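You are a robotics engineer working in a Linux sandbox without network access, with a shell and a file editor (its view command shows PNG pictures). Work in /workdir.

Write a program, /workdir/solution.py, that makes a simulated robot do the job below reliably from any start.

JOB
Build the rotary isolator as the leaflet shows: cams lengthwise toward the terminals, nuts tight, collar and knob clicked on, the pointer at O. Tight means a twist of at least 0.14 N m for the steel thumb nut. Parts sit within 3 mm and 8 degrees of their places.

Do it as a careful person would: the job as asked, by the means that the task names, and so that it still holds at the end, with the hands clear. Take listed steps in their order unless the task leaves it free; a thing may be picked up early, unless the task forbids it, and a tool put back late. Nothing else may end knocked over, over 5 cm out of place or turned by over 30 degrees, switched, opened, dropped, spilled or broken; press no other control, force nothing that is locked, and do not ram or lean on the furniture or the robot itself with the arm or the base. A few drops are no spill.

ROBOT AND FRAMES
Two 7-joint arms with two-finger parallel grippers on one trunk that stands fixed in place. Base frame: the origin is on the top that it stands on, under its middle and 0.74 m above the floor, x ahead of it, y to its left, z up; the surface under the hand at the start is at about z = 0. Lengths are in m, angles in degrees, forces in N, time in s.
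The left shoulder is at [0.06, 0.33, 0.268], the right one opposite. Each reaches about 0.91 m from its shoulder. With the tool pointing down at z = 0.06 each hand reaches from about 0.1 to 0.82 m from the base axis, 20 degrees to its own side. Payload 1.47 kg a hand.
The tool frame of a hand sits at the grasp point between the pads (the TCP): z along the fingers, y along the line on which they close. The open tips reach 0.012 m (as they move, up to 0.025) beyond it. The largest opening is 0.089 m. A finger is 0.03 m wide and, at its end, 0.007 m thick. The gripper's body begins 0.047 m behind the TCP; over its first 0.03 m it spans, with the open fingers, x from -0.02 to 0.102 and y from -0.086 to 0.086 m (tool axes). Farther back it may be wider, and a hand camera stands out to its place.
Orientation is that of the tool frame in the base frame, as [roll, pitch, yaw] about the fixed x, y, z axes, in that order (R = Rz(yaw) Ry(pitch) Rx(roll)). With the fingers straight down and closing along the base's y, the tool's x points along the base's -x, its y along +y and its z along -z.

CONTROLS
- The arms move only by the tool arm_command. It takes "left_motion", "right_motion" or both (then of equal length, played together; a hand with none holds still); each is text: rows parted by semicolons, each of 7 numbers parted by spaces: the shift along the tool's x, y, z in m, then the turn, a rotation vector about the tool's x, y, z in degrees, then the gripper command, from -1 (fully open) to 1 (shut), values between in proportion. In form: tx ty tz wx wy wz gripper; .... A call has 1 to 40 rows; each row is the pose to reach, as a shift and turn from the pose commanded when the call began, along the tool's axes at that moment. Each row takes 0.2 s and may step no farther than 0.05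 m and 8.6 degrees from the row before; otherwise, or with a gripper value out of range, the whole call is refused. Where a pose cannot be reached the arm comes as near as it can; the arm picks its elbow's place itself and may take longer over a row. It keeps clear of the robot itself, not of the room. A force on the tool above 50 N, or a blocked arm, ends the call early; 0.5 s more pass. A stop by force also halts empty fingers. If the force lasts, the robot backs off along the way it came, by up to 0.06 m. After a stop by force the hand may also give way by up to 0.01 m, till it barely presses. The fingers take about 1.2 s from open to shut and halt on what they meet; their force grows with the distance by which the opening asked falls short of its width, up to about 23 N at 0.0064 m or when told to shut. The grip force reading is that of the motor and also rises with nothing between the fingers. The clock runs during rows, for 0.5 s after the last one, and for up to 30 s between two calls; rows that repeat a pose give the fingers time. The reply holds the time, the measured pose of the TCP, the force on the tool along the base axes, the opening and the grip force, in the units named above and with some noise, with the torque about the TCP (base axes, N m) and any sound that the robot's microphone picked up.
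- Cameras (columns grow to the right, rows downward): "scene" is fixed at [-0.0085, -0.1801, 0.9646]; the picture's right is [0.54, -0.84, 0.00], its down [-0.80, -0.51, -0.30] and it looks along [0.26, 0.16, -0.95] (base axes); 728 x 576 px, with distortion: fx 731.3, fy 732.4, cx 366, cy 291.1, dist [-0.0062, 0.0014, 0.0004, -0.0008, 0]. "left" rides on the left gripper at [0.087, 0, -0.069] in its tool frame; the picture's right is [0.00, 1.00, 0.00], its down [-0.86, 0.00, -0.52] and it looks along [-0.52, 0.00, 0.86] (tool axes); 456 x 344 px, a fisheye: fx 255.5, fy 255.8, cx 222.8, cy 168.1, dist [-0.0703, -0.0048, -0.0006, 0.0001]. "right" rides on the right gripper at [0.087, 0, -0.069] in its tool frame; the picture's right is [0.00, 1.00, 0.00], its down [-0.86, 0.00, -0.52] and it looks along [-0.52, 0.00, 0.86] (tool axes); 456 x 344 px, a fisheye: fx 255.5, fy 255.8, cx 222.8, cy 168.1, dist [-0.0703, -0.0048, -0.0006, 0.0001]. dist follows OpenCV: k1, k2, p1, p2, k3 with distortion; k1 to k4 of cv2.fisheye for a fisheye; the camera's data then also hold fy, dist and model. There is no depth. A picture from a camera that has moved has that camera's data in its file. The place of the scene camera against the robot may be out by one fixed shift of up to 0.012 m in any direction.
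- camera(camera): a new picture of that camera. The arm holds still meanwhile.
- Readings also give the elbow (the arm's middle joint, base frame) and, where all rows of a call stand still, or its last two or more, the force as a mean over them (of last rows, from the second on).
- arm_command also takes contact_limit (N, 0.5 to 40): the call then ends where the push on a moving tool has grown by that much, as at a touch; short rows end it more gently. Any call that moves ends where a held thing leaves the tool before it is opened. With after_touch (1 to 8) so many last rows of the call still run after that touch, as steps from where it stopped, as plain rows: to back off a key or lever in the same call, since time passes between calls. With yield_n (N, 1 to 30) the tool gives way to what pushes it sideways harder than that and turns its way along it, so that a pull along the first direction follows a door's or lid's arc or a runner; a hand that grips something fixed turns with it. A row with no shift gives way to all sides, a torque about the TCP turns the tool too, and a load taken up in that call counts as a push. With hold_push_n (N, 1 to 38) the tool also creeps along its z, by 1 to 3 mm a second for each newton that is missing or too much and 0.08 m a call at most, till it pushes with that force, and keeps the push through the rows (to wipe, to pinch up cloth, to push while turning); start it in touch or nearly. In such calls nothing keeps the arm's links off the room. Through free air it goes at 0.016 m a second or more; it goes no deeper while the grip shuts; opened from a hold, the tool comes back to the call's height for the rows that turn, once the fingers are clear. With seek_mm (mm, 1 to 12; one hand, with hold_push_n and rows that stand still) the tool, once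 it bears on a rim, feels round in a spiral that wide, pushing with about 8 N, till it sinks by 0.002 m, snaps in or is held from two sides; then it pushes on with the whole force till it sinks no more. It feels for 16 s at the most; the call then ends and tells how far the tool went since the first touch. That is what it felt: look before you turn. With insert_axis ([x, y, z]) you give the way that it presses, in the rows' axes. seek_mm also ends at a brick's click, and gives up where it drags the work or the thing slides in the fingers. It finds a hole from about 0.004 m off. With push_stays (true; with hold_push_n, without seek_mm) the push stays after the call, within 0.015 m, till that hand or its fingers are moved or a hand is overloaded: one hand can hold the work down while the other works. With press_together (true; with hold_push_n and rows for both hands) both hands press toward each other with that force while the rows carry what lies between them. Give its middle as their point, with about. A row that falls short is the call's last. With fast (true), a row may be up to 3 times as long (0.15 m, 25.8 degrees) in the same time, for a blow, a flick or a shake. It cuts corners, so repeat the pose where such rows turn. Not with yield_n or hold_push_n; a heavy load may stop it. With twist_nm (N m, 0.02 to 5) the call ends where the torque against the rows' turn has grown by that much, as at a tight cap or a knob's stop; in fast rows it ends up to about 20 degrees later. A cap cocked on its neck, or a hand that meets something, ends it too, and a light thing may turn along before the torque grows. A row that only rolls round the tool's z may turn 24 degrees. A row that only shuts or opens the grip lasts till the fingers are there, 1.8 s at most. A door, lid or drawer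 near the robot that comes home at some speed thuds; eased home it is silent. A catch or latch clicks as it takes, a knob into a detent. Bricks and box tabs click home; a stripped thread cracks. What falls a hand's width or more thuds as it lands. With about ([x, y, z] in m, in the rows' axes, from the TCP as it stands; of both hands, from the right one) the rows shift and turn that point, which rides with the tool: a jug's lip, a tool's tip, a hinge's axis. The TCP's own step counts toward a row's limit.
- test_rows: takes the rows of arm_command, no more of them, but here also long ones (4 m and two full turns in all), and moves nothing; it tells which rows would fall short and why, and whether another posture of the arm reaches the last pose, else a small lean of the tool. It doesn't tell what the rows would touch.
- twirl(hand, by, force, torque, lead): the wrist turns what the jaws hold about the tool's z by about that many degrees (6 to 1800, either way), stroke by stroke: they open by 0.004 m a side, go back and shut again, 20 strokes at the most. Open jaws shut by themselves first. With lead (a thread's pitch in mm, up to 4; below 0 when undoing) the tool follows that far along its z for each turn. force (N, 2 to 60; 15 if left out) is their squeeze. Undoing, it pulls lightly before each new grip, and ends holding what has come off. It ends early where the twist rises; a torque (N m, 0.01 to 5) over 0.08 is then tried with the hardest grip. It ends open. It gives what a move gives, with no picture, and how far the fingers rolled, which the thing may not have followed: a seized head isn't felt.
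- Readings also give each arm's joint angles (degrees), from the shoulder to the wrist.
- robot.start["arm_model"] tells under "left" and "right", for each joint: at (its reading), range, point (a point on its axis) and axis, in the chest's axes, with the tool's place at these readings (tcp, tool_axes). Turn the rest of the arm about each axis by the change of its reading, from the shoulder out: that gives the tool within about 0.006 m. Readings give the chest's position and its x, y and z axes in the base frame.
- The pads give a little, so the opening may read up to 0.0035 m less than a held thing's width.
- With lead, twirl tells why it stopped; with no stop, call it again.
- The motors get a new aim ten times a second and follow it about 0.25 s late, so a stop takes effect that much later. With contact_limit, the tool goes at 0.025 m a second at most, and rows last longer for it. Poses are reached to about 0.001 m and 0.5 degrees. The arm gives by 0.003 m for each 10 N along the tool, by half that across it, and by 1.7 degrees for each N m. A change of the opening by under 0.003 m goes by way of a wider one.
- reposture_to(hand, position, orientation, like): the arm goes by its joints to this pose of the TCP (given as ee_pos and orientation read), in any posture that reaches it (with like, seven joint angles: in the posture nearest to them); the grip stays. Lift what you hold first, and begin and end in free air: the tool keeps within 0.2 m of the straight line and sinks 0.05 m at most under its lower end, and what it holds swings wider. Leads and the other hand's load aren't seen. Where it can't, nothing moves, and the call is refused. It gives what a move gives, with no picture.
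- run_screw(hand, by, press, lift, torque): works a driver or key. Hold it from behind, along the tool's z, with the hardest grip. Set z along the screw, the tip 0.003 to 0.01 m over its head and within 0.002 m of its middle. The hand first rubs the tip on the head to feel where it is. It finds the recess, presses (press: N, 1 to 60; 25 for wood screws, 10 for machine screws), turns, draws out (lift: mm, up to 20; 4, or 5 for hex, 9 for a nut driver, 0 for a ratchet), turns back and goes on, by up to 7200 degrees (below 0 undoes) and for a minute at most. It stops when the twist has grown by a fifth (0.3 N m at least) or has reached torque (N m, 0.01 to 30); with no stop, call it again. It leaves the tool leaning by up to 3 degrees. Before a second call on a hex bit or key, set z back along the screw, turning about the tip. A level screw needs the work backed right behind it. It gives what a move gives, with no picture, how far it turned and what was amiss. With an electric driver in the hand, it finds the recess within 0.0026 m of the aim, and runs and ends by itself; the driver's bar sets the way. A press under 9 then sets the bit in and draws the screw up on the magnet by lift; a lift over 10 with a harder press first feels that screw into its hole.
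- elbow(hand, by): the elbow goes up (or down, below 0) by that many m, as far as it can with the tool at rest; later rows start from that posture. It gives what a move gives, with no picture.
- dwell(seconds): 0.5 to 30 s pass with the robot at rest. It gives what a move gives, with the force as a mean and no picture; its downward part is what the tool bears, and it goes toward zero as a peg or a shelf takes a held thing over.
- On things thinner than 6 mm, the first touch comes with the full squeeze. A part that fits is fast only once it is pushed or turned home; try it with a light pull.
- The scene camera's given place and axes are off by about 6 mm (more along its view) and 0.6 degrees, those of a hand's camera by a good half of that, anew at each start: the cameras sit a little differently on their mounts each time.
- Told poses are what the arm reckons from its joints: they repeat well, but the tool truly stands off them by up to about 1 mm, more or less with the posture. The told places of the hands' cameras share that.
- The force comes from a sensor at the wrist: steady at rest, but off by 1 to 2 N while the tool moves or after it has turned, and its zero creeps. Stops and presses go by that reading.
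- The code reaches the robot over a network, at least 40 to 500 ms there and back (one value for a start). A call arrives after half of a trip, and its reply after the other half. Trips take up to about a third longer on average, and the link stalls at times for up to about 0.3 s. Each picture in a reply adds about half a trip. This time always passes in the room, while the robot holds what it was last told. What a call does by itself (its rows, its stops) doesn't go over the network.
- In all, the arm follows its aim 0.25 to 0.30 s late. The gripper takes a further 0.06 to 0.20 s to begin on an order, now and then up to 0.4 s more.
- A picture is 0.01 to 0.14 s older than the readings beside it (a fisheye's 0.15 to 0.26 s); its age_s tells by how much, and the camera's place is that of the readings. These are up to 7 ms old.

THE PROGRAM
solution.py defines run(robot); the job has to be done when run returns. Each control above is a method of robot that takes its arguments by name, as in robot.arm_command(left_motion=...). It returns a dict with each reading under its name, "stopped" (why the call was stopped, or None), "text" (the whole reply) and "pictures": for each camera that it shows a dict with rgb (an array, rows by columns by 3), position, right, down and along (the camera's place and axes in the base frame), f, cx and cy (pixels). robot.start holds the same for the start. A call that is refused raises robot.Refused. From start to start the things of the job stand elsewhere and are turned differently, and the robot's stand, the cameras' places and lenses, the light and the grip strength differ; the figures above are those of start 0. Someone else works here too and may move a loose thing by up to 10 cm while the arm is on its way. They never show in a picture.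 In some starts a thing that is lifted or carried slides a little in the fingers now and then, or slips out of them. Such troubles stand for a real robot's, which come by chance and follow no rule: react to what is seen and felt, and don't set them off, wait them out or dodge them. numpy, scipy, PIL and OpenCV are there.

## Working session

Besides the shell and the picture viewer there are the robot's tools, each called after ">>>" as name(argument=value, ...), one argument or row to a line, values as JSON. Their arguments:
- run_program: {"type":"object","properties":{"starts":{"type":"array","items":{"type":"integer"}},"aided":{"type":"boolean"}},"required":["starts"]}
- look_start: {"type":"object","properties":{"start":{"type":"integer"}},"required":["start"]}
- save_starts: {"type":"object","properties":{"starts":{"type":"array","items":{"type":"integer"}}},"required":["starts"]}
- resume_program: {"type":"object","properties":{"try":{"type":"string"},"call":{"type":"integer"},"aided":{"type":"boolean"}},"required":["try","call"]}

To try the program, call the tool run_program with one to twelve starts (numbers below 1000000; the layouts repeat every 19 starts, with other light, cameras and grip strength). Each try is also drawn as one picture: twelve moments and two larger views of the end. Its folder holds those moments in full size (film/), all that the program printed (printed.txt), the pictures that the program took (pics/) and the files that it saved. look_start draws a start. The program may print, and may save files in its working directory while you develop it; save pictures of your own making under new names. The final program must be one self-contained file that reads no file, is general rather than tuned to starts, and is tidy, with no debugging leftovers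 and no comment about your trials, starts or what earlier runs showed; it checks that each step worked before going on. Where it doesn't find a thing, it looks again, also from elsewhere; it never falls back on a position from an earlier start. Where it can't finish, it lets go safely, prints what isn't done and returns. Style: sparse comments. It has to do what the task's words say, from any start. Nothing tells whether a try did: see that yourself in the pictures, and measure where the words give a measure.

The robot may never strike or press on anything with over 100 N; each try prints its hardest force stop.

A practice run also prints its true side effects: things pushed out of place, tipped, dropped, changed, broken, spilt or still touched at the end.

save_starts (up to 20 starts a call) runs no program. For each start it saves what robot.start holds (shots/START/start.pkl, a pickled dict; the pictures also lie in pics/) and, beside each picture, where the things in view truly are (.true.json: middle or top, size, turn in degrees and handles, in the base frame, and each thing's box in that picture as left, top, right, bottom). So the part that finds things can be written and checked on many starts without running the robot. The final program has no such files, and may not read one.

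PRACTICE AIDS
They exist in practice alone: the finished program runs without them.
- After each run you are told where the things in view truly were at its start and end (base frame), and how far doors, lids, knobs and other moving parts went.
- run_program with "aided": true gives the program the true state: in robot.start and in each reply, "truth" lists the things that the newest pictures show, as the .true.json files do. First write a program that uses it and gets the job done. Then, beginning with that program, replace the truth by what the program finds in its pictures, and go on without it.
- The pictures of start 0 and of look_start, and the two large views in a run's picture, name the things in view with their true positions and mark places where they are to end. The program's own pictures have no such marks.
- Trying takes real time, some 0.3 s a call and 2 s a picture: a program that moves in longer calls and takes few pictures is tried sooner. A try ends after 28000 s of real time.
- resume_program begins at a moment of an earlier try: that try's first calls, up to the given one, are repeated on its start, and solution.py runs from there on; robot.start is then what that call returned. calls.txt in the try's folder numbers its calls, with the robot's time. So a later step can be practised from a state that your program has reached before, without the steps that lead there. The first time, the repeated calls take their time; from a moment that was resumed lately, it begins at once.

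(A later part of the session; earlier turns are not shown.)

>>> run_program(
  starts=[0,3,12,16],
  aided=true,
)

```text
start 0: the program ran to its end; ended at 2281 s after 1171 calls; force stops 0; side effects: none; picture: runs/029_start0/film.png
truly, at the start (base frame, m): square spindle middle [0.415, -0.095, 0.046], turned -90.0 degrees; brown contact wafer middle [0.369, 0.249, 0.007], turned -178.0 degrees; white cam middle [0.191, -0.058, 0.007], turned -138.0 degrees; black contact wafer middle [0.297, 0.155, 0.007], turned 25.0 degrees; white cam middle [0.29, -0.19, 0.007], turned 110.0 degrees; grey contact wafer middle [0.421, 0.067, 0.007], turned -77.0 degrees; white cam middle [0.293, -0.262, 0.007], turned 85.0 degrees; top plate middle [0.089, 0.215, 0.004], turned 91.0 degrees; brass bush middle [0.202, 0.083, 0.008], turned -123.0 degrees; steel thumb nut middle [0.301, -0.089, 0.007], turned -51.0 degrees; steel thumb nut middle [0.242, -0.085, 0.007], turned 40.0 degrees; orange collar middle [0.389, -0.184, 0.011], turned -107.0 degrees; red pointer knob middle [0.365, -0.298, 0.016], turned -79.0 degrees; leaflet middle [0.58, -0.022, 0.133], turned -92.0 degrees; detent hub middle [0.325, 0.02, 0.012], turned to 0.0 degrees (shut 0.0, open 90.0); red lead middle [0.342, -0.38, 0.003]
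truly, at the end (base frame, m): square spindle middle [0.325, 0.02, 0.05], turned -90.0 degrees; brown contact wafer middle [0.41, 0.234, 0.007], turned 165.0 degrees; white cam middle [0.523, 0.306, 0.009], turned -42.0 degrees; black contact wafer middle [0.298, 0.156, 0.007], turned 25.0 degrees; white cam middle [0.329, -0.103, 0.007], turned 122.0 degrees; grey contact wafer middle [0.417, 0.099, 0.007], turned -78.0 degrees; white cam middle [0.215, 0.01, 0.007], turned 26.0 degrees; top plate middle [0.335, 0.43, 0.004], turned -160.0 degrees; brass bush middle [0.17, 0.069, 0.008], turned -73.0 degrees; steel thumb nut middle [0.328, 0.0, 0.027], turned -84.0 degrees; steel thumb nut middle [0.305, 0.325, 0.007], turned -57.0 degrees; orange collar middle [0.44, 0.355, 0.011], turned 4.0 degrees; red pointer knob middle [0.232, -0.129, 0.016], turned -41.0 degrees; red plug middle [0.223, -0.404, 0.006], turned -90.0 degrees; yellow plug middle [0.223, -0.454, 0.006], turned -90.0 degrees; red plug middle [0.223, -0.356, 0.006], turned -90.0 degrees
truly, parts that move: detent hub turns from 0 (shut) to 90 (open) degrees: 0 at the start, 0 to 0 on the way, 0 at the end
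Trying again: the spindle is not seen in its place.
OK spindle
Trying again: the nut slipped out of the fingers.
FAILED nut the nut could not be set upright
Trying again: the knob slipped out of the fingers.
OK knob
Trying again: the cam is not seen in its place.
OK cam
Trying again: the bush is not seen in its place.
OK bush
Trying again: the collar slipped out of the fingers.
OK collar
Trying again: the nut slipped out of the fingers.
OK nut
Trying again: the brown wafer slipped out of the fingers.
OK brown wafer
Trying again: the cam slipped out of the fingers.
OK cam
Trying again: the top plate slipped out of the fingers.
OK top plate
The isolator is built.

start 3: the program ran to its end; ended at 1353 s after 814 calls; force stops 0; side effects: none; picture: runs/029_start3/film.png
truly, at the start (base frame, m): square spindle middle [0.415, 0.005, 0.046], turned -90.0 degrees; brown contact wafer middle [0.325, 0.426, 0.007], turned 120.0 degrees; white cam middle [0.261, 0.016, 0.007], turned -51.0 degrees; black contact wafer middle [0.19, 0.111, 0.007], turned 24.0 degrees; white cam middle [0.228, -0.061, 0.007], turned -139.0 degrees; grey contact wafer middle [0.257, 0.255, 0.007], turned -75.0 degrees; white cam middle [0.074, -0.075, 0.007], turned 113.0 degrees; top plate middle [0.439, 0.195, 0.004], turned 91.0 degrees; brass bush middle [0.11, 0.209, 0.008], turned -104.0 degrees; steel thumb nut middle [0.395, 0.051, 0.007], turned 176.0 degrees; steel thumb nut middle [0.274, -0.195, 0.007], turned 119.0 degrees; orange collar middle [0.407, -0.074, 0.011], turned -7.0 degrees; red pointer knob middle [0.392, -0.207, 0.016], turned 0.0 degrees; detent hub middle [0.325, 0.12, 0.012], turned to 0.0 degrees (shut 0.0, open 90.0); leaflet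 middle [0.607, 0.057, 0.133], turned -87.0 degrees; red lead middle [0.342, -0.28, 0.003]
truly, at the end (base frame, m): square spindle middle [0.325, 0.12, 0.05], turned 90.0 degrees; brown contact wafer middle [0.321, 0.37, 0.007], turned -171.0 degrees; white cam middle [0.244, 0.01, 0.007], turned 30.0 degrees; black contact wafer middle [0.19, 0.111, 0.007], turned 24.0 degrees; white cam middle [0.321, -0.018, 0.007], turned -82.0 degrees; grey contact wafer middle [0.257, 0.255, 0.007], turned -75.0 degrees; white cam middle [0.156, -0.085, 0.007], turned -21.0 degrees; top plate middle [0.365, 0.265, 0.004], turned -12.0 degrees; steel thumb nut middle [0.43, 0.085, 0.007], turned -112.0 degrees; steel thumb nut middle [0.321, -0.205, 0.007], turned 145.0 degrees; orange collar middle [0.44, 0.354, 0.011], turned -176.0 degrees; red pointer knob middle [0.396, -0.175, 0.016], turned -65.0 degrees; yellow plug middle [0.223, -0.402, 0.006], turned -90.0 degrees; yellow plug middle [0.223, -0.354, 0.006], turned -90.0 degrees; yellow lead middle [0.342, -0.378, 0.003]; red plug middle [0.223, -0.304, 0.006], turned -90.0 degrees
truly, parts that move: detent hub turns from 0 (shut) to 90 (open) degrees: 0 at the start, 0 to 0 on the way, 0 at the end
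Trying again: the spindle is not seen in its place.
OK spindle
Trying again: the nut slipped out of the fingers.
OK nut
Trying again: the knob slipped out of the fingers.
OK knob
Trying again: the cam slipped out of the fingers.
OK cam
Trying again: the bush slipped out of the fingers.
OK bush
Trying again: the collar slipped out of the fingers.
OK collar
Trying again: the nut slipped out of the fingers.
OK nut
Trying again: the brown wafer slipped out of the fingers.
OK brown wafer
Trying again: the cam slipped out of the fingers.
OK cam
Trying again: the top plate is not seen in its place.
OK top plate
The isolator is built.

start 12: the program ran to its end; ended at 1932 s after 1149 calls; force stops 0; side effects: switch knob on the floor; picture: runs/029_start12/film.png
truly, at the start (base frame, m): square spindle middle [0.415, -0.095, 0.046], turned -90.0 degrees; brown contact wafer middle [0.197, 0.057, 0.007], turned 153.0 degrees; white cam middle [0.132, -0.041, 0.007], turned -128.0 degrees; black contact wafer middle [0.172, 0.237, 0.007], turned -71.0 degrees; white cam middle [0.217, -0.129, 0.007], turned 18.0 degrees; grey contact wafer middle [0.426, 0.247, 0.007], turned 86.0 degrees; white cam middle [0.249, -0.267, 0.007], turned 40.0 degrees; top plate middle [0.447, 0.031, 0.004], turned -64.0 degrees; brass bush middle [0.48, -0.274, 0.008], turned -176.0 degrees; steel thumb nut middle [0.294, -0.21, 0.007], turned -5.0 degrees; steel thumb nut middle [0.323, -0.307, 0.007], turned 143.0 degrees; orange collar middle [0.425, -0.179, 0.011], turned -61.0 degrees; red pointer knob middle [0.417, -0.295, 0.016], turned 102.0 degrees; detent hub middle [0.325, 0.02, 0.012], turned to 0.0 degrees (shut 0.0, open 90.0); leaflet middle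 [0.615, -0.007, 0.133], turned -89.0 degrees; red lead middle [0.342, -0.38, 0.003]
truly, at the end (base frame, m): square spindle middle [0.325, 0.02, 0.05], turned 90.0 degrees; brown contact wafer middle [0.17, -0.025, 0.007], turned -110.0 degrees; white cam middle [0.215, -0.059, 0.009], turned 43.0 degrees; black contact wafer middle [0.172, 0.237, 0.007], turned -71.0 degrees; white cam middle [0.216, 0.07, 0.007], turned 30.0 degrees; grey contact wafer middle [0.426, 0.247, 0.007], turned 86.0 degrees; white cam middle [0.249, -0.267, 0.007], turned 40.0 degrees; top plate middle [0.41, 0.385, 0.004], turned 9.0 degrees; brass bush middle [0.335, -0.145, 0.008], turned 170.0 degrees; steel thumb nut middle [0.304, 0.296, 0.007], turned 98.0 degrees; steel thumb nut middle [0.32, -0.31, 0.007], turned 147.0 degrees; orange collar middle [0.32, 0.191, 0.011], turned 151.0 degrees; red plug middle [0.223, -0.404, 0.006], turned -90.0 degrees; yellow plug middle [0.223, -0.454, 0.006], turned -90.0 degrees; red plug middle [0.223, -0.356, 0.006], turned -90.0 degrees; red lead middle [0.342, -0.38, 0.003]
truly, parts that move: detent hub turns from 0 (shut) to 90 (open) degrees: 0 at the start, 0 to 0 on the way, 0 at the end
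Trying again: the spindle is not seen in its place.
OK spindle
Trying again: the nut slipped out of the fingers.
Trying again: the nut slipped out of the fingers.
OK nut
Trying again: the knob slipped out of the fingers.
FAILED knob the knob was not found
Trying again: the cam slipped out of the fingers.
OK cam
Trying again: the bush is not seen in its place.
Trying again: the bush slipped out of the fingers.
OK bush
Trying again: the collar slipped out of the fingers.
OK collar
Trying again: the nut slipped out of the fingers.
OK nut
Trying again: the brown wafer is not seen in its place.
OK brown wafer
Trying again: the cam slipped out of the fingers.
OK cam
Trying again: the top plate is not seen in its place.
OK top plate
The isolator is built.

start 16: the program ran to its end; ended at 2382 s after 1317 calls; force stops 1, the hardest at 57 N; side effects: switch nut1 on the floor; picture: runs/029_start16/film.png
truly, at the start (base frame, m): square spindle middle [0.415, 0.005, 0.046], turned -90.0 degrees; brown contact wafer middle [0.501, 0.351, 0.007], turned 93.0 degrees; white cam middle [0.117, -0.019, 0.007], turned -39.0 degrees; black contact wafer middle [0.188, 0.269, 0.007], turned -178.0 degrees; white cam middle [0.181, -0.026, 0.007], turned -26.0 degrees; grey contact wafer middle [0.402, 0.279, 0.007], turned -90.0 degrees; white cam middle [0.27, -0.095, 0.007], turned -111.0 degrees; top plate middle [0.44, 0.125, 0.004], turned -148.0 degrees; brass bush middle [0.202, 0.167, 0.008], turned 52.0 degrees; steel thumb nut middle [0.336, -0.007, 0.007], turned -112.0 degrees; steel thumb nut middle [0.242, 0.016, 0.007], turned -95.0 degrees; orange collar middle [0.425, -0.079, 0.011], turned -80.0 degrees; red pointer knob middle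 [0.463, -0.223, 0.016], turned 82.0 degrees; detent hub middle [0.325, 0.12, 0.012], turned to 0.0 degrees (shut 0.0, open 90.0); leaflet middle [0.615, 0.068, 0.133], turned -91.0 degrees; red lead middle [0.342, -0.28, 0.003]
truly, at the end (base frame, m): square spindle middle [0.325, 0.12, 0.05], turned -90.0 degrees; brown contact wafer middle [0.32, -0.021, 0.007], turned -54.0 degrees; white cam middle [0.117, -0.019, 0.007], turned -39.0 degrees; black contact wafer middle [0.188, 0.269, 0.007], turned -178.0 degrees; white cam middle [0.2, -0.026, 0.007], turned -25.0 degrees; grey contact wafer middle [0.402, 0.279, 0.007], turned -90.0 degrees; white cam middle [0.184, -0.098, 0.007], turned 63.0 degrees; top plate middle [0.44, 0.13, 0.004], turned 152.0 degrees; brass bush middle [0.214, 0.13, 0.008], turned -128.0 degrees; steel thumb nut middle [0.41, 0.384, 0.007], turned -134.0 degrees; orange collar middle [0.32, 0.37, 0.011], turned -171.0 degrees; red pointer knob middle [0.307, 0.265, 0.016], turned -105.0 degrees; yellow plug middle [0.223, -0.402, 0.006], turned -90.0 degrees; yellow plug middle [0.223, -0.354, 0.006], turned -90.0 degrees; yellow lead middle [0.342, -0.378, 0.003]; red plug middle [0.223, -0.304, 0.006], turned -90.0 degrees
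truly, parts that move: detent hub turns from 0 (shut) to 90 (open) degrees: 0 at the start, 0 to 0 on the way, 0 at the end
Trying again: the spindle is not seen in its place.
Trying again: the spindle slipped out of the fingers.
OK spindle
Trying again: the nut slipped out of the fingers.
Trying again: the left hand was stopped on its way.
FAILED nut the nut lies where it cannot be gripped
Trying again: the knob slipped out of the fingers.
OK knob
Trying again: the cam slipped out of the fingers.
OK cam
Trying again: the bush slipped out of the fingers.
OK bush
Trying again: the collar slipped out of the fingers.
OK collar
Trying again: the nut slipped out of the fingers.
Trying again: the nut slipped out of the fingers.
OK nut
Trying again: the brown wafer slipped out of the fingers.
OK brown wafer
Trying again: the cam is not seen in its place.
OK cam
Trying again: the top plate slipped out of the fingers.
Trying again: the top plate slipped out of the fingers.
OK top plate
The isolator is built.
```

```bash
cd /workdir/runs; for s in 0 16; do echo "#### $s"; grep -E "PRINT|FAILED|HALTED|REFUSED|INSPECT|STRAY|SEIZE|SET ON|AT REST|DOUBT|FALL|end;" 029_start$s/out.txt | cut -c1-190 | awk '/FAILED nut/{print; exit} {print}'; done
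```

```text
#### 0
[71 133] FALL spindle row 1 of 4
[78 146] PRINT Trying again: the spindle is not seen in its place.
[95 173] INSPECT spindle [399.1  22.1  10. ] spread 36 -> [394.4  23.7   8. ] tilt 6 score 0.99 mat 0 views 3 z [137, 107, 177] truth d [ 0.6  0.3 -2. ] tilt 87
[96 173] STRAY PLAN right cost 19.1 [390.   21.3  21.8] [28.3 12. ] wrist -18 w 84 o 84 LYING_SPINDLE
[100 195] SEIZE True gap 0.0079 upright lean 8 J [ 35.   20.2  11.2 111.7  -0.4  60.   18.1]
[102 196] SET ON MAT [168.7  15.8  29.2] [72.6  7.7] wrist 0
[124 235] INSPECT spindle [174.8  36.7  10. ] spread 36 -> [174.9  35.2   6.2] tilt 5 score 1.19 mat 1 views 3 z [157, 158, 197] truth d [ 0.1 -0.2 -2.2] tilt 90
[125 235] STRAY PLAN left cost -6.2 [166.3   8.   30.4] [-107.4   25. ] wrist -36 w 8 o 28 SPINDLE
[129 255] SEIZE True gap 0.0079 upright lean -65 J [-19.1 -37.9  94.  133.2  24.3  68.6 -52.3]
[137 274] PRINT OK spindle
[151 298] FALL nut row 9 of 12
[153 301] PRINT Trying again: the nut slipped out of the fingers.
[170 327] INSPECT nut [167.9 -44.1  10. ] spread 22 -> [171.6 -44.2  10.5] tilt 161 score 0.54 mat 0 views 3 z [111, 92, 71] truth d [ 20.4 -10.8   0.5] tilt 90
[171 327] STRAY PLAN right cost 38.6 [167.4 -35.7  30.6] [-63.7  25. ] wrist -134 w 22 o 39 NUT
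[175 344] SEIZE True gap 0.018 upright lean -148 J [ 15.6 -35.2  48.6 165.6  71.4  49.1  70.9]
[177 346] SET ON MAT [ 219.2 -149.5   26.7] [102.2 -65. ] wrist 54
[199 390] INSPECT nut [206.3 -99.7  10. ] spread 22 -> [207.4 -99.5  11.4] tilt 151 score 0.56 mat 1 views 3 z [62, 61, 61] truth d [-11.4  43.5  -0.4] tilt 90
[203 399] STRAY PLAN left cost 19.7 [ 200.5 -110.7   29.1] [-121.8   12. ] wrist -49 w 22 o 39 NUT
[207 414] SEIZE True gap 0.0224 upright lean -139 J [ 24.7  24.7  55.3 118.2 -32.7  61.4 -23.3]
[209 416] SET ON MAT [301.6 339.   27. ] [-76.2 -65. ] wrist -78
[231 460] INSPECT nut [301.5 322.4  10. ] spread 22 -> [297.9 350.   11.6] tilt 78 score -0.37 mat 1 views 3 z [62, 61, 61] truth d [-101.9 -406.    -0.6] tilt 90
[245 487] INSPECT nut [397.9 131.6  10. ] spread 22 -> [405.3 133.5   8.9] tilt 15 score 0.59 mat 1 views 3 z [71, 61, 72] truth d [-104.3 -222.5   -1.9] tilt 0
[246 487] STRAY PLAN left cost 2.3 [408.1 141.   28. ] [70.1  0. ] wrist 99 w 22 o 38 NUT
[249 505] SEIZE False gap 0.0381 None J [-22.7 -17.8  48.5 135.5  15.9  57.2  85.9]
[269 540] INSPECT nut [409.6 124.7  10. ] spread 22 -> [405.7 133.8   8.8] tilt 14 score 0.58 mat 1 views 3 z [71, 61, 71] truth d [-104.7 -222.8   -1.8] tilt 0
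[270 540] STRAY PLAN left cost 4.1 [411.2 145.8  29.1] [65.6 12. ] wrist 93 w 22 o 38 NUT
[273 558] SEIZE False gap 0.0381 None J [-21.4 -14.3  41.1 134.8  24.6  60.   70.8]
[293 593] INSPECT nut [409.1 124.4  10. ] spread 22 -> [406.2 132.9   8.9] tilt 17 score 0.58 mat 1 views 3 z [71, 62, 70] truth d [-105.2 -221.9   -1.9] tilt 0
[294 593] STRAY PLAN left cost 3.4 [408.2 140.7  27.9] [255.5   0. ] wrist -76 w 22 o 39 NUT
[297 606] SEIZE False gap 0.0392 None J [ -8.3 -14.1  35.1 135.6   9.7  56.2 -84. ]
[317 641] INSPECT nut [411.  124.8  10. ] spread 22 -> [406.9 132.8   8.8] tilt 16 score 0.60 mat 1 views 3 z [71, 61, 71] truth d [-105.9 -221.8   -1.8] tilt 0
[320 651] STRAY PLAN right cost 2.3 [413.4 144.3  29.1] [60.8 12. ] wrist 7 w 22 o 35 NUT
[323 662] SEIZE False gap 0.0356 None J [ 31.1  42.1  37.1  68.7 -23.5  88.9   5.5]
[344 702] INSPECT nut [411.4 124.3  10. ] spread 22 -> [407.5 133.8   8.6] tilt 18 score 0.61 mat 1 views 3 z [71, 61, 71] truth d [-106.5 -222.8   -1.6] tilt 0
[347 712] STRAY PLAN right cost 2.4 [410.9 141.1  27.7] [64.6  0. ] wrist 11 w 22 o 37 NUT
[350 723] SEIZE False gap 0.0367 None J [ 22.6  29.6  38.9  90.2 -19.5  67.2   0.8]
[371 763] INSPECT nut [410.9 125.2  10. ] spread 22 -> [407.7 134.5   8.5] tilt 13 score 0.59 mat 1 views 3 z [71, 61, 71] truth d [-106.7 -223.5   -1.5] tilt 0
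[372 763] STRAY PLAN left cost 3.1 [408.6 137.1  29.1] [251.4  12. ] wrist -80 w 22 o 35 NUT
[375 776] SEIZE False gap 0.0356 None J [-22.1 -15.2  54.3 133.    0.5  58.7 -77.9]
[395 812] INSPECT nut [411.8 124.5  10. ] spread 22 -> [407.8 133.2   8.7] tilt 15 score 0.60 mat 1 views 3 z [71, 61, 71] truth d [-106.8 -222.2   -1.7] tilt 0
[397 812] STRAY PLAN left cost 4.2 [407.6 132.7  32.2] [ 73.7 -20. ] wrist 103 w 22 o 36 NUT
[401 832] SEIZE False gap 0.0363 None J [-52.9 -43.5  71.1 132.   43.4  71.2  68.6]
[421 867] INSPECT nut [412.5 124.6  10. ] spread 22 -> [408.6 133.1   9. ] tilt 16 score 0.60 mat 1 views 3 z [71, 61, 72] truth d [-107.6 -222.1   -2. ] tilt 0
[422 867] STRAY PLAN left cost 2.3 [412.8 139.9  28.1] [238.5   0. ] wrist -93 w 22 o 35 NUT
[425 881] SEIZE False gap 0.0348 None J [ -26.4  -17.    51.9  134.2   15.7   57.7 -106. ]
[425 881] PRINT FAILED nut the nut could not be set upright
#### 16
[71 126] FALL spindle row 2 of 4
[78 138] PRINT Trying again: the spindle is not seen in its place.
[97 169] INSPECT spindle [271.8  64.4  10. ] spread 36 -> [287.5  81.6  18.3] tilt 17 score 0.73 mat 0 views 3 z [137, 107, 108] truth d [-1.5 -1.6 -1.3] tilt 109
[111 197] INSPECT spindle [287.5  81.6  18.3] spread 10 -> [286.   81.4  18.1] tilt 20 score 0.71 mat 0 views 3 z [137, 137, 128] truth d [ 0.  -1.4 -1.1] tilt 109
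[112 197] STRAY PLAN left cost 8.8 [277.7  71.2  36.4] [230.9  12. ] wrist -79 w 8 o 23 LYING_SPINDLE
[116 214] SEIZE True gap 0.008 upright lean -4 J [ -4.9 -20.7  62.2 151.2  10.4  42.7 -82. ]
[118 216] SET ON MAT [157.5  63.1  28.4] [-69.9  -4.3] wrist 0
[137 245] INSPECT spindle [156.1  66.   10. ] spread 36 -> [155.   68.2   4.8] tilt 14 score 1.14 mat 1 views 3 z [167, 147, 197] truth d [ 1.   0.8 -0.8] tilt 90
[138 245] STRAY PLAN left cost -6.2 [164.6  41.3  30.4] [289.6  25. ] wrist -0 w 8 o 28 SPINDLE
[145 266] PRINT Trying again: the spindle slipped out of the fingers.
[160 284] INSPECT spindle [156.2  63.6  10. ] spread 36 -> [155.8  63.7   4.7] tilt 4 score 1.11 mat 1 views 3 z [167, 157, 197] truth d [ 0.2  0.3 -0.7] tilt 90
[161 284] STRAY PLAN left cost -6.2 [165.4  36.9  30.4] [-70.3  25. ] wrist -0 w 8 o 28 SPINDLE
[165 302] SEIZE True gap 0.008 upright lean -65 J [-25.3 -28.1  92.5 135.3  25.5  72.7 -23. ]
[173 320] PRINT OK spindle
[185 336] FALL nut row 1 of 4
[187 339] PRINT Trying again: the nut slipped out of the fingers.
[212 376] INSPECT nut [324.9  81.7 114.4] spread 45 -> [325.2  89.9  36.4] tilt 90 score 0.15 mat 0 views 3 z [135, 114, 104] truth d [ 10.8 -96.9 -29.4] tilt 0
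[226 403] INSPECT nut [325.2  89.9  36.4] spread 10 -> [320.   83.   33.9] tilt 89 score 0.22 mat 0 views 3 z [130, 121, 111] truth d [ 16.  -90.  -26.9] tilt 0
[240 428] INSPECT nut [325.  120.1   0. ] spread 75 -> [318.2  58.   16.2] tilt 99 score 0.22 mat 0 views 3 z [125, 124, 115] truth d [ 17.8 -65.   -9.2] tilt 0
[254 462] INSPECT nut [318.2  58.   16.2] spread 10 -> [315.3  58.6  14.6] tilt 101 score 0.12 mat 0 views 3 z [130, 71, 61] truth d [ 20.7 -65.6  -7.6] tilt 0
[273 497] INSPECT nut [ 360.1 -244.9   10. ] spread 22 -> [ 360.1 -255.7   11.9] tilt 63 score -0.08 mat 1 views 3 z [61, 61, 61] truth d [-24.1 248.7  -4.9] tilt 0
[287 524] INSPECT nut [ 393.  -244.4   10. ] spread 22 -> [ 405.6 -258.9   10.6] tilt 73 score 0.03 mat 1 views 3 z [61, 71, 71] truth d [-69.6 251.9  -3.6] tilt 0
[306 563] INSPECT nut [ 338.8 -244.    10. ] spread 22 -> [ 358.  -255.4   10.5] tilt 66 score -0.04 mat 1 views 3 z [62, 61, 61] truth d [-22.  248.4  -3.5] tilt 0
[319 592] HALTED ('the left hand was stopped on its way',)
[319 592] PRINT Trying again: the left hand was stopped on its way.
[344 632] INSPECT nut [324.9  81.7 114.4] spread 45 -> [314.2  55.6  13.1] tilt 87 score 0.21 mat 0 views 3 z [134, 114, 104] truth d [ 21.8 -62.6  -6.1] tilt 0
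[358 660] INSPECT nut [314.2  55.6  13.1] spread 10 -> [309.9  58.6  13. ] tilt 102 score 0.10 mat 0 views 3 z [130, 70, 60] truth d [ 26.1 -65.6  -6. ] tilt 0
[372 685] INSPECT nut [325.  120.1   0. ] spread 75 -> [315.4  86.9  30.2] tilt 88 score 0.20 mat 0 views 3 z [125, 124, 115] truth d [ 20.6 -93.9 -23.2] tilt 0
[386 720] INSPECT nut [315.4  86.9  30.2] spread 10 -> [323.6  89.8  39.9] tilt 93 score 0.17 mat 0 views 3 z [130, 120, 100] truth d [ 12.4 -96.8 -32.9] tilt 0
[405 755] INSPECT nut [ 397.1 -246.5   10. ] spread 22 -> [ 404.5 -257.7   12.1] tilt 73 score 0.04 mat 1 views 3 z [61, 71, 71] truth d [-68.5 250.7  -5.1] tilt 0
[419 782] INSPECT nut [ 362.9 -243.    10. ] spread 22 -> [ 381.6 -255.6   10.8] tilt 62 score -0.09 mat 1 views 3 z [61, 61, 61] truth d [-45.6 248.6  -3.8] tilt 0
[457 832] INSPECT nut [-17.8 320.8  10. ] spread 22 -> [  0.9 299.4  10.4] tilt 53 score 0.29 mat 1 views 2 z [171, 161] truth d [ 335.1 -306.4   -3.4] tilt 0
[478 852] INSPECT nut [  0.9 299.4  10.4] spread 10 -> [ 14.  289.9   9.9] tilt 53 score 0.31 mat 1 views 3 z [151, 130, 161] truth d [ 322.  -296.9   -2.9] tilt 0
[478 852] PRINT FAILED nut the nut lies where it cannot be gripped
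```

```bash
cd /workdir/runs; awk -F'[][ ]' '$2>=149 && $2<=250' 029_start0/out.txt | cut -c1-260; echo; awk -F'[][ ]' '$2>=183 && $2<=215 || $2>=306 && $2<=322' 029_start16/out.txt | cut -c1-260; cat ../dev/t16.py
```

```text
[149 292] fit memorise d [-0.4 -0.   1.2] [0. 0. 2.] score 0.78 expected [241.3 -84.6   0. ] [0. 0. 0.]truth [325.  20.] z[0.008, 0.092] yaw -90.0 tilt 0
[149 292] take nut [241.3 -84.6   0. ] [0. 0. 0.] gap 0.022 offset [ 0.   0.1 30.4] truth [242. -84.] z[0.0, 0.014] yaw 40.0 tilt 0
[151 298] arm_c {} at [325.3 -17.4 145.3] part z 114.9 F [0.4, 0.1, 0.4] gap 0.0519 J7 -55.9 Tz -0.04 | - | heard: thud
[151 298] FALL nut row 9 of 12
[153 301] PRINT Trying again: the nut slipped out of the fingers.
[170 327] INSPECT nut [167.9 -44.1  10. ] spread 22 -> [171.6 -44.2  10.5] tilt 161 score 0.54 mat 0 views 3 z [111, 92, 71] truth d [ 20.4 -10.8   0.5] tilt 90
[171 327] STRAY PLAN right cost 38.6 [167.4 -35.7  30.6] [-63.7  25. ] wrist -134 w 22 o 39 NUT
[175 344] SEIZE True gap 0.018 upright lean -148 J [ 15.6 -35.2  48.6 165.6  71.4  49.1  70.9]
[177 346] SET ON MAT [ 219.2 -149.5   26.7] [102.2 -65. ] wrist 54
[179 358] release nut [ 216.9 -136.6   33.7] [ 14.7 -82.4  18.3] F [-0.3  0.1  0.3]
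[199 390] INSPECT nut [206.3 -99.7  10. ] spread 22 -> [207.4 -99.5  11.4] tilt 151 score 0.56 mat 1 views 3 z [62, 61, 61] truth d [-11.4  43.5  -0.4] tilt 90
[203 399] STRAY PLAN left cost 19.7 [ 200.5 -110.7   29.1] [-121.8   12. ] wrist -49 w 22 o 39 NUT
[207 414] SEIZE True gap 0.0224 upright lean -139 J [ 24.7  24.7  55.3 118.2 -32.7  61.4 -23.3]
[209 416] SET ON MAT [301.6 339.   27. ] [-76.2 -65. ] wrist -78
[211 426] arm_c {'contact_limit': 3.0} at [301.6 338.7  28.6] part z 14.3 F [0.2, -0.2, -0.3] gap 0.0191 J7 -175.4 Tz -0.03 | stopped in row 13 (left hand): TOUCH; line | 
[211 426] release nut [303.4 331.4  11. ] [-47.1  27.3  71.4] F [ 0.2 -0.2 -0.3]
[231 460] INSPECT nut [301.5 322.4  10. ] spread 22 -> [297.9 350.   11.6] tilt 78 score -0.37 mat 1 views 3 z [62, 61, 61] truth d [-101.9 -406.    -0.6] tilt 90
[245 487] INSPECT nut [397.9 131.6  10. ] spread 22 -> [405.3 133.5   8.9] tilt 15 score 0.59 mat 1 views 3 z [71, 61, 72] truth d [-104.3 -222.5   -1.9] tilt 0
[246 487] STRAY PLAN left cost 2.3 [408.1 141.   28. ] [70.1  0. ] wrist 99 w 22 o 38 NUT
[248 503] arm_c {'contact_limit': 5.0} at [408.8 141.2  38. ]  F [-0.5, -0.1, 1.9] gap 0.0381 J7 111.9 Tz 0.0 | stopped in row 13 (left hand): TOUCH; line | 
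[249 505] SEIZE False gap 0.0381 None J [-22.7 -17.8  48.5 135.5  15.9  57.2  85.9]

[183 332] fit memorise d [-0.2  0.   0.2] [ 0.   0.2 -0.4] score 0.81 expected [241.5  15.7   0. ] [0.1 0.  0. ]truth [325. 120.] z[0.008, 0.092] yaw -90.0 tilt 0
[183 332] take nut [241.5  15.7   0. ] [-359.9    0.     0. ] gap 0.0221 offset [-0.1 -0.1 30.3] truth [241.  16.] z[0.0, 0.014] yaw -95.0 tilt 0
[185 336] FALL nut row 1 of 4
[186 338] arm_c {} at [324.7  81.5 144.6]  F [0.0, -0.4, 0.2] gap 0.0288 J7 -34.6 Tz 0.0 | - | heard: thud, thud
[187 339] PRINT Trying again: the nut slipped out of the fingers.
[212 376] INSPECT nut [324.9  81.7 114.4] spread 45 -> [325.2  89.9  36.4] tilt 90 score 0.15 mat 0 views 3 z [135, 114, 104] truth d [ 10.8 -96.9 -29.4] tilt 0
[306 563] INSPECT nut [ 338.8 -244.    10. ] spread 22 -> [ 358.  -255.4   10.5] tilt 66 score -0.04 mat 1 views 3 z [62, 61, 61] truth d [-22.  248.4  -3.5] tilt 0
[306 563] SEARCH left (0.44, 0.14, 0.2, 180, 5)
[319 592] arm_c {} at [602.6 269.2 150.9]  F [-5.1, -1.8, 5.9] gap 0.0877 J7 111.0 Tz -0.05 | stopped in row 2 (left hand): the force on the tool passed its limit at 57 N (the readings are from after the stop); the commanded pose is now the measured one | stop
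[319 592] HALTED ('the left hand was stopped on its way',)
[319 592] PRINT Trying again: the left hand was stopped on its way.
[321 598] arm_c {} at [307.  101.2 196.5]  F [0.3, 0.1, -0.2] gap 0.0888 J7 -4.8 Tz -0.01 | - | stops so far: 1, the hardest at 57 N
from util import *
g={}; exec(src('a_head','b_shapes','c_view','d_parts','d_find'),g)
def crop(l,c,r,S=450):
    v=mkview(g,l); uv=v.project(np.array([c]))[0]
    half=max(8,int(r*255/np.linalg.norm(v.eye-c))); z=S/2/half
    M=np.array([[-z,0,S/2+z*uv[0]],[0,-z,S/2+z*uv[1]]])
    return cv2.warpAffine(np.ascontiguousarray(l['pic']['rgb'][...,::-1]),M,(S,S),flags=cv2.INTER_CUBIC)
if __name__=='__main__':
    ims=[]
    L=load('019_start0')
    def tr(l,name):
        T=[t for t in l['truth'] if name in t['name']]
        return min(T,key=lambda t:np.linalg.norm(np.subtract(t['centre'],l['at'])))
    for step,name,r in ((0,'spindle',.06),(2,'brown',.06),(1,'cam',.025),(8,'bush',.025),(9,'nut',.025)):
        ls=[l for l in L if l['step']==step and l['tag'] in('grab','watch')]
        for l in ls[-2:]:
            ims.append(crop(l,np.array(tr(l,name)['centre']),r))
    L=load('018_start1')
    for l in L:
        T=[t for t in l['truth'] or [] if 'nut' in t['name'] and t.get('tilt',0)>45]
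        if T and len(ims)<16 and np.linalg.norm(mkview(g,l).eye-T[0]['centre'])<.32:
            ims.append(crop(l,np.array(T[0]['centre']),.025)); last=T[0]
    print(last)
    sheet(ims,4,S=450)
```

```bash
cd /workdir/runs; F='PRINT|FAILED|HALTED|REFUSED|INSPECT|STRAY|SEIZE|SET ON|AT REST|DOUBT|end;'; for s in 0 16; do echo "#### $s"; grep -E "$F" 029_start$s/out.txt | awk 'f{print} /FAILED nut/{f=1}' | sed -E 's/ views [0-9] z \[[^]]*\]//; s/ J \[.*//; s/spread /s/; s/PRINT Trying again: //' | cut -c1-150; done
```

```text
#### 0
[441 906] the knob slipped out of the fingers.
[459 940] INSPECT knob [ 188.3 -138.5   10. ] s28 -> [ 188.6 -130.8   15.2] tilt 130 score 0.86 mat 1 truth d [ 0.4 -0.2 -0.2] tilt 130
[461 940] STRAY PLAN right cost 13.3 [ 187.1 -130.8   25.2] [  1.4 -65. ] wrist -56 w 43 o 60 KNOB
[465 962] SEIZE True gap 0.0425 upright lean 64
[467 965] SET ON MAT [ 230.  -120.9   30.3] [94.6 25. ] wrist 44
[488 1003] INSPECT knob [ 229.7 -129.4   10. ] s28 -> [ 230.2 -129.9   17.1] tilt 3 score 0.92 mat 1 truth d [ 0.8 -0.1 -1.1] tilt 0
[488 1003] AT REST [ 230.3 -129.7    0. ] [276.   0.   0.]
[501 1024] SET ON MAT [ 229.  -131.3   40.1] [49.6  0.2] wrist 0
[505 1034] PRINT OK knob
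[524 1064] the cam is not seen in its place.
[543 1099] INSPECT cam [378.8  15.3  10. ] s23 -> [376.1  15.4   9.3] tilt 13 score 0.82 mat 0 truth d [-0.1  0.6 -0.3] tilt 13
[546 1109] STRAY PLAN left cost 10.0 [383.2  11.7  34.2] [332.8   0. ] wrist 17 w 27 o 38 CAM
[550 1123] SEIZE True gap 0.0273 upright lean -10
[552 1125] SET ON MAT [216.8   6.4  33.6] [-64.2 -10.1] wrist 0
[574 1162] INSPECT cam [216.2  10.   10. ] s23 -> [216.1   9.3   6.9] tilt 2 score 0.94 mat 1 truth d [-0.1  0.7  0.1] tilt 0
[574 1162] AT REST [216.5   9.5   0. ] [120.7   0.    0. ]
[578 1175] GRAB FAILED cam z 145 [191.3 -57.9   0. ] [41.7  0.   0. ] truth [216.  10.] z[0.0, 0.014] yaw -59.0 tilt 0
[591 1194] SET ON MAT [ 290.1 -189.9   30.4] [31.3 -0.1] wrist 0
[595 1204] PRINT OK cam
[615 1236] the bush is not seen in its place.
[632 1263] INSPECT bush [221.5  71.2  10. ] s22 -> [218.2  71.5   8.2] tilt 180 score 0.92 mat 1 truth d [-0.2  0.5 -0.2] tilt 180
[633 1263] STRAY PLAN left cost 25.8 [218.6  52.9  30.6] [-88.6  25. ] wrist -28 w 16 o 39 BUSH
[637 1280] SEIZE True gap 0.0156 upright lean -155
[642 1282] SET ON MAT [188.2  84.2  29.7] [-142.1  -65. ] wrist -80
[663 1322] INSPECT bush [169.6  70.   10. ] s22 -> [170.7  69.4  10.9] tilt 88 score 0.75 mat 1 truth d [-0.7 -0.4  0.1] tilt 90
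[664 1322] STRAY PLAN left cost 12.3 [171.2  69.7  30.2] [-141.9  -20. ] wrist -75 w 22 o 39 BUSH
[668 1340] SEIZE True gap 0.0216 upright lean -108
[670 1342] SET ON MAT [181.6  79.   26.7] [-142.1  -65. ] wrist -78
[691 1380] INSPECT bush [166.   66.2  10. ] s22 -> [167.2  67.1  10.7] tilt 69 score 0.80 mat 1 truth d [-0.2 -0.1 -0.7] tilt 67
[692 1380] STRAY PLAN left cost 9.0 [166.8  66.7  34.3] [ 37.1 -20. ] wrist 105 w 22 o 39 BUSH
[696 1401] SEIZE True gap 0.0216 upright lean 49
[698 1403] SET ON MAT [176.5  54.7  31.6] [-67.1  25. ] wrist 0
[720 1443] INSPECT bush [173.4  64.   10. ] s22 -> [173.7  65.5   8.7] tilt 10 score 0.86 mat 1 truth d [ 0.3 -0.5 -0.7] tilt 0
[720 1443] AT REST [174.4  64.7   0. ] [0. 0. 0.]
[733 1463] SET ON MAT [170.   70.   33.8] [-67.1   0. ] wrist 0
[737 1473] PRINT OK bush
[752 1498] the collar slipped out of the fingers.
[774 1535] INSPECT collar [469.3  55.3  10. ] s34 -> [486.2  56.4  29.6] tilt 58 score 0.60 mat 1 truth d [-0.2  0.6 -0.6] tilt 57
[775 1535] STRAY PLAN left cost 2.9 [481.6  56.8  51.5] [175.6  12. ] wrist -151 w 52 o 68 COLLAR
[779 1557] SEIZE True gap 0.0524 upright lean -46
[782 1559] SET ON MAT [434.7 370.5  28.8] [-71.2 -46.1] wrist -77
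[804 1601] INSPECT collar [441.7 354.8  10. ] s34 -> [440.5 355.3  11.6] tilt 2 score 1.00 mat 1 truth d [-0.5 -0.3 -0.6] tilt 0
[804 1601] AT REST [440.4 355.2   0. ] [19.4  0.   0. ]
[817 1626] SET ON MAT [440.4 355.1  24.7] [ 3.8 -0.3] wrist -0
[821 1637] PRINT OK collar
[837 1663] the nut slipped out of the fingers.
[856 1697] INSPECT nut [491.7  76.3  10. ] s22 -> [493.8  79.2  11.7] tilt 89 score 0.68 mat 1 truth d [-165.8  -79.2   15.3] tilt 180
[859 1710] STRAY PLAN left cost 22.0 [476.6  72.1  30.6] [202.3  25. ] wrist -126 w 22 o 35 NUT
[862 1719] SEIZE False gap 0.0348 None
[879 1747] INSPECT nut [413.9 123.8  10. ] s22 -> [409.  133.7   8.9] tilt 15 score 0.59 mat 1 truth d [ -81.  -133.7   18.1] tilt 180
[880 1747] STRAY PLAN left cost 3.1 [417.1 144.1  29.1] [52.1 12. ] wrist 80 w 22 o 34 NUT
[883 1764] SEIZE False gap 0.0348 None
[902 1797] INSPECT nut [190.3 -63.6  10. ] s22 -> [195.6 -56.9  12. ] tilt 91 score 0.35 mat 1 truth d [ 0.4  0.9 -1. ] tilt 90
[904 1804] STRAY PLAN left cost 5.9 [190.8 -66.4  30.6] [-116.4   25. ] wrist -45 w 22 o 39 NUT
[908 1819] SEIZE True gap 0.022 upright lean -66
[912 1820] SET ON MAT [300.5 343.3  26.7] [-76.2 -65. ] wrist -79
[934 1866] INSPECT nut [304.3 323.8  10. ] s22 -> [305.5 323.7   7. ] tilt 1 score 0.76 mat 1 truth d [-0.5  0.3 -0. ] tilt 0
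[934 1866] AT REST [305.4 324.    0. ] [0. 0. 0.]
[947 1885] SET ON MAT [305.6 325.   29.8] [-1.2  0. ] wrist 0
[951 1895] PRINT OK nut
[965 1915] the brown wafer slipped out of the fingers.
[982 1940] INSPECT brown wafer [373.6 166.5  10. ] s39 -> [372.5 162.1  21.2] tilt 0 score 0.93 mat 0 truth d [-0.5 -0.1 -0.2] tilt 0
[983 1940] STRAY PLAN left cost 1.7 [372.5 162.1  37.3] [-34.1   0. ] wrist -6 w 54 o 68 WAFER
[987 1960] SEIZE True gap 0.0539 upright lean -0
[989 1961] SET ON MAT [409.7 235.1  24.7] [-15.2  -0.2] wrist 0
[1010 1995] INSPECT brown wafer [410.7 234.3  10. ] s39 -> [409.8 234.6   7.5] tilt 1 score 1.09 mat 1 truth d [ 0.2  0.4 -0.5] tilt 0
[1010 1995] AT REST [409.8 235.    0. ] [164.7   0.    0. ]
[1023 2020] SET ON MAT [410.2 235.   26.9] [-15.2  -0. ] wrist -0
[1027 2030] PRINT OK brown wafer
[1042 2051] the cam slipped out of the fingers.
[1059 2077] INSPECT cam [ 328.2 -103.8   10. ] s23 -> [ 328.8 -103.1    7.6] tilt 2 score 1.00 mat 1 truth d [ 0.2  0.1 -0.6] tilt 0
[1059 2077] AT REST [ 328.5 -103.1    0. ] [121.8   0.    0. ]
[1073 2102] SET ON MAT [215.2   9.7  29.9] [-64.2   0.2] wrist -0
[1077 2114] PRINT OK cam
[1089 2128] SET ON MAT [305.1 436.6  28.2] [23.5 18.1] wrist -0
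[1107 2158] the top plate slipped out of the fingers.
[1124 2183] INSPECT top plate [363.4 293.1  10. ] s39 -> [364.5 291.4  11.6] tilt 10 score 1.16 mat 0 truth d [-0.5 -0.4  0.4] tilt 10
[1125 2183] STRAY PLAN left cost 4.6 [364.5 291.4  27.7] [303.4   0. ] wrist -49 w 54 o 73 PLATE
[1129 2204] SEIZE True gap 0.0539 upright lean 10
[1131 2206] SET ON MAT [338.  431.1  26.9] [20.  10.1] wrist 0
[1152 2241] INSPECT top plate [337.6 430.8  10. ] s39 -> [335.3 430.2   4.1] tilt 1 score 1.22 mat 1 truth d [-0.3 -0.2 -0.1] tilt 0
[1152 2241] AT REST [335.3 430.1   0. ] [19.2  0.   0. ]
[1165 2266] SET ON MAT [335.5 430.2  24.6] [20.  -0.1] wrist 0
[1169 2276] PRINT OK top plate
[1169 2276] PRINT The isolator is built.
[1171 2281] end; real 2517 s, 221 pictures
#### 16
[494 886] the knob slipped out of the fingers.
[513 918] INSPECT knob [432.9 178.9  10. ] s28 -> [432.8 168.5  16.4] tilt 172 score 0.65 mat 0 truth d [ 0.2 -1.5 -0.4] tilt 180
[515 918] STRAY PLAN left cost 20.9 [433.2 178.5  37.9] [447.8  25. ] wrist 110 w 43 o 61 KNOB
[519 941] SEIZE True gap 0.0429 upright lean -148
[521 942] SET ON MAT [305.6 284.4  33.6] [-89.9 -65. ] wrist -79
[543 985] INSPECT knob [294.7 247.3  10. ] s28 -> [297.9 244.5  14.6] tilt 130 score 0.78 mat 1 truth d [-0.9  0.5  0.4] tilt 130
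[544 985] STRAY PLAN left cost 16.1 [297.9 244.5  38.3] [-73.5   0. ] wrist -54 w 43 o 55 KNOB
[548 1003] SEIZE True gap 0.0429 upright lean -130
[550 1005] SET ON MAT [305.7 284.6  36.2] [-89.9 -65. ] wrist -79
[572 1043] INSPECT knob [304.6 228.5  10. ] s28 -> [308.6 224.5  15.1] tilt 130 score 0.78 mat 1 truth d [-1.6  0.5 -0.1] tilt 130
[573 1043] STRAY PLAN left cost 19.5 [306.9 232.3  38.8] [-77.3   0. ] wrist -56 w 43 o 52 KNOB
[577 1062] SEIZE True gap 0.0429 upright lean -130
[579 1063] SET ON MAT [305.7 288.2  28.6] [-89.9 -65. ] wrist -80
[601 1101] INSPECT knob [305.1 233.4  10. ] s28 -> [308.  229.5  15.8] tilt 128 score 0.76 mat 1 truth d [-1.   0.5 -0.8] tilt 130
[602 1101] STRAY PLAN left cost 19.7 [306.9 237.5  28.9] [-81.5 -20. ] wrist -61 w 43 o 60 KNOB
[606 1120] SEIZE True gap 0.0429 upright lean -148
[608 1122] SET ON MAT [304.3 277.9  27. ] [-89.9 -65. ] wrist -78
[630 1162] INSPECT knob [303.1 247.1  10. ] s28 -> [303.9 243.4  14.7] tilt 130 score 0.80 mat 1 truth d [ 0.1 -0.4  0.3] tilt 130
[631 1162] STRAY PLAN left cost 15.8 [300.6 234.   30.2] [250.7  25. ] wrist -88 w 43 o 59 KNOB
[635 1181] SEIZE True gap 0.0432 upright lean -106
[637 1183] SET ON MAT [305.7 279.4  35.6] [-89.9 -65. ] wrist -78
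[659 1222] INSPECT knob [305.6 270.6  10. ] s28 -> [307.1 270.5  15.8] tilt 3 score 0.73 mat 1 truth d [-1.1  0.5  0.2] tilt 0
[659 1222] AT REST [306.6 270.8   0. ] [249.9   0.    0. ]
[672 1243] SET ON MAT [303.9 265.4  39.6] [-14.9   0.3] wrist -0
[676 1252] PRINT OK knob
[692 1274] the cam slipped out of the fingers.
[710 1304] INSPECT cam [273.5 -96.8  10. ] s23 -> [273.2 -96.8   6.7] tilt 0 score 0.98 mat 1 truth d [-0.2 -0.2  0.3] tilt 180
[710 1304] AT REST [273.5 -97.4   0. ] [73.2  0.   0. ]
[723 1322] SET ON MAT [ 275.  -100.    30.2] [46.9  0.1] wrist 0
[727 1333] PRINT OK cam
[742 1354] the bush slipped out of the fingers.
[759 1380] INSPECT bush [205.4 158.4  10. ] s22 -> [206.6 158.1  10.5] tilt 66 score 0.70 mat 1 truth d [-0.6 -0.1 -0.5] tilt 67
[760 1380] STRAY PLAN left cost 3.5 [198.6 157.5  29.6] [-175.6    0. ] wrist -124 w 22 o 39 BUSH
[764 1398] SEIZE True gap 0.0216 upright lean -66
[766 1399] SET ON MAT [201.3 130.5  26.7] [ -2.2 -65. ] wrist 52
[788 1442] INSPECT bush [214.2 130.4  10. ] s22 -> [215.  130.1   7.8] tilt 1 score 0.85 mat 1 truth d [-0.  -0.1  0.2] tilt 0
[788 1442] AT REST [214.5 130.1   0. ] [0. 0. 0.]
[801 1461] SET ON MAT [214.8 130.2  33.6] [-52.2   0.2] wrist 0
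[805 1470] PRINT OK bush
[813 1483] GRAB FAILED collar z 55 [424.6 -78.8   0. ] [280.9   0.    0. ] truth [ 421. -169.] z[0.0, 0.021] yaw -80.0 tilt 0
[831 1511] the collar slipped out of the fingers.
[848 1542] INSPECT collar [349.2  32.1  10. ] s34 -> [356.   31.5  13.4] tilt 3 score 1.05 mat 0 truth d [-1.   0.5 -0.4] tilt 4
[849 1542] STRAY PLAN left cost 8.4 [352.7  32.1  41.6] [-9.4 12. ] wrist 36 w 50 o 68 COLLAR
[853 1564] SEIZE True gap 0.0496 upright lean 12
[855 1565] SET ON MAT [317.4 369.6  39.2] [ 8.7 12. ] wrist 0
[876 1598] INSPECT collar [321.4 370.1  10. ] s34 -> [319.9 370.   10.7] tilt 1 score 1.12 mat 1 truth d [ 0.1 -0.   0.3] tilt 0
[876 1598] AT REST [319.8 369.6   0. ] [277.   0.   0.]
[889 1622] SET ON MAT [319.9 370.   24.3] [ 8.7 -0.2] wrist 0
[893 1634] PRINT OK collar
[907 1652] the nut slipped out of the fingers.
[927 1682] INSPECT nut [529.4 196.4  10. ] s22 -> [525.5 197.9  10.9] tilt 90 score 0.41 mat 1 truth d [-0.5  0.1  0.1] tilt 90
[928 1682] STRAY PLAN left cost 14.0 [518.5 219.5  25.7] [288. -65.] wrist -58 w 22 o 38 NUT
[934 1703] SEIZE False gap 0.0381 None
[953 1732] INSPECT nut [529.8 187.6  10. ] s22 -> [530.2 186.4  11.6] tilt 97 score 0.47 mat 1 truth d [-1.2  1.6 -0.6] tilt 90
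[954 1732] STRAY PLAN left cost 22.3 [524.2 180.2  35.2] [ 46. -20.] wrist 64 w 22 o 31 NUT
[958 1751] SEIZE True gap 0.0216 upright lean -117
[960 1753] SET ON MAT [400.6 406.1  26.7] [-66.1 -65. ] wrist -79
[982 1795] INSPECT nut [409.5 379.4  10. ] s22 -> [410.5 380.8  11.2] tilt 92 score 0.42 mat 1 truth d [-0.5 -0.8 -0.2] tilt 90
[983 1795] STRAY PLAN left cost 6.7 [415.7 368.7  29.1] [-66.8  12. ] wrist -73 w 22 o 39 NUT
[987 1811] SEIZE True gap 0.0221 upright lean -80
[989 1812] SET ON MAT [404.1 398.3  26.7] [-66.1 -65. ] wrist -77
[1011 1851] INSPECT nut [408.6 386.4  10. ] s22 -> [409.7 387.2   6.9] tilt 3 score 0.74 mat 1 truth d [-0.7 -0.2  0.1] tilt 0
[1011 1851] AT REST [409.6 386.7   0. ] [0. 0. 0.]
[1024 1870] SET ON MAT [409.8 384.9  29.9] [8.9 0.1] wrist 0
[1029 1880] the nut slipped out of the fingers.
[1046 1903] INSPECT nut [409.8 383.6  10. ] s22 -> [410.7 384.3   7. ] tilt 2 score 0.73 mat 1 truth d [-0.7 -0.3  0. ] tilt 0
[1046 1903] AT REST [410.5 384.    0. ] [0. 0. 0.]
[1059 1923] SET ON MAT [410.5 385.1  30. ] [8.9 0.1] wrist 0
[1063 1932] PRINT OK nut
[1077 1953] the brown wafer slipped out of the fingers.
[1094 1976] INSPECT brown wafer [463.8 241.3  10. ] s39 -> [464.6 241.6   7.6] tilt 1 score 1.08 mat 1 truth d [-0.6  0.4 -0.6] tilt 0
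[1094 1976] AT REST [464.7 241.7   0. ] [53.3  0.   0. ]
[1107 2002] SET ON MAT [288.8 -15.3  27.5] [-8.4 -0. ] wrist 48
[1124 2031] SET ON MAT [319.9 -20.   27.2] [-53.4   0.1] wrist 0
[1128 2041] PRINT OK brown wafer
[1148 2073] the cam is not seen in its place.
[1168 2109] INSPECT cam [179.7 -63.4  10. ] s23 -> [181.4 -63.3   8.9] tilt 89 score 0.76 mat 1 truth d [-0.4 -0.7  0.1] tilt 90
[1169 2109] STRAY PLAN right cost 7.3 [185.7 -77.3  25.6] [107.1 -65. ] wrist 44 w 27 o 44 CAM
[1173 2131] SEIZE True gap 0.0264 upright lean 26
[1175 2134] SET ON MAT [193.  -85.3  31.4] [61.5 25. ] wrist 0
[1196 2168] INSPECT cam [183.7 -98.5  10. ] s23 -> [184.1 -98.5   6.8] tilt 2 score 1.00 mat 1 truth d [-0.1  0.5  0.2] tilt 180
[1196 2168] AT REST [184.6 -98.5   0. ] [64.2  0.   0. ]
[1209 2187] SET ON MAT [200.3 -24.4  30.1] [65.3  0. ] wrist 0
[1213 2197] PRINT OK cam
[1229 2224] the top plate slipped out of the fingers.
[1246 2246] INSPECT top plate [404.5 120.1  10. ] s39 -> [400.1 121.6   6. ] tilt 3 score 1.10 mat 0 truth d [-1.1  0.4 -0. ] tilt 3
[1247 2246] STRAY PLAN left cost 2.9 [400.1 121.6  23.6] [345.   0.] wrist 16 w 54 o 69 PLATE
[1254 2270] the top plate slipped out of the fingers.
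[1271 2291] INSPECT top plate [406.4 120.5  10. ] s39 -> [399.4 122.1   6. ] tilt 3 score 1.09 mat 0 truth d [-0.4 -0.1 -0. ] tilt 3
[1272 2291] STRAY PLAN left cost 4.5 [399.4 122.1  23.6] [349.8   0. ] wrist 21 w 54 o 74 PLATE
[1276 2311] SEIZE True gap 0.0541 upright lean -3
[1278 2312] SET ON MAT [439.4 130.3  25.3] [-27.8  -3.2] wrist 0
[1298 2346] INSPECT top plate [440.8 129.6  10. ] s39 -> [439.3 130.7   6.2] tilt 3 score 1.32 mat 1 truth d [-0.3  0.3 -2.2] tilt 0
[1298 2346] AT REST [439.3 130.7   0. ] [151.5   0.    0. ]
[1311 2368] SET ON MAT [440.2 129.9  24.6] [-27.8  -0. ] wrist 0
[1315 2378] PRINT OK top plate
[1315 2378] PRINT The isolator is built.
[1317 2382] end; real 2758 s, 253 pictures
```

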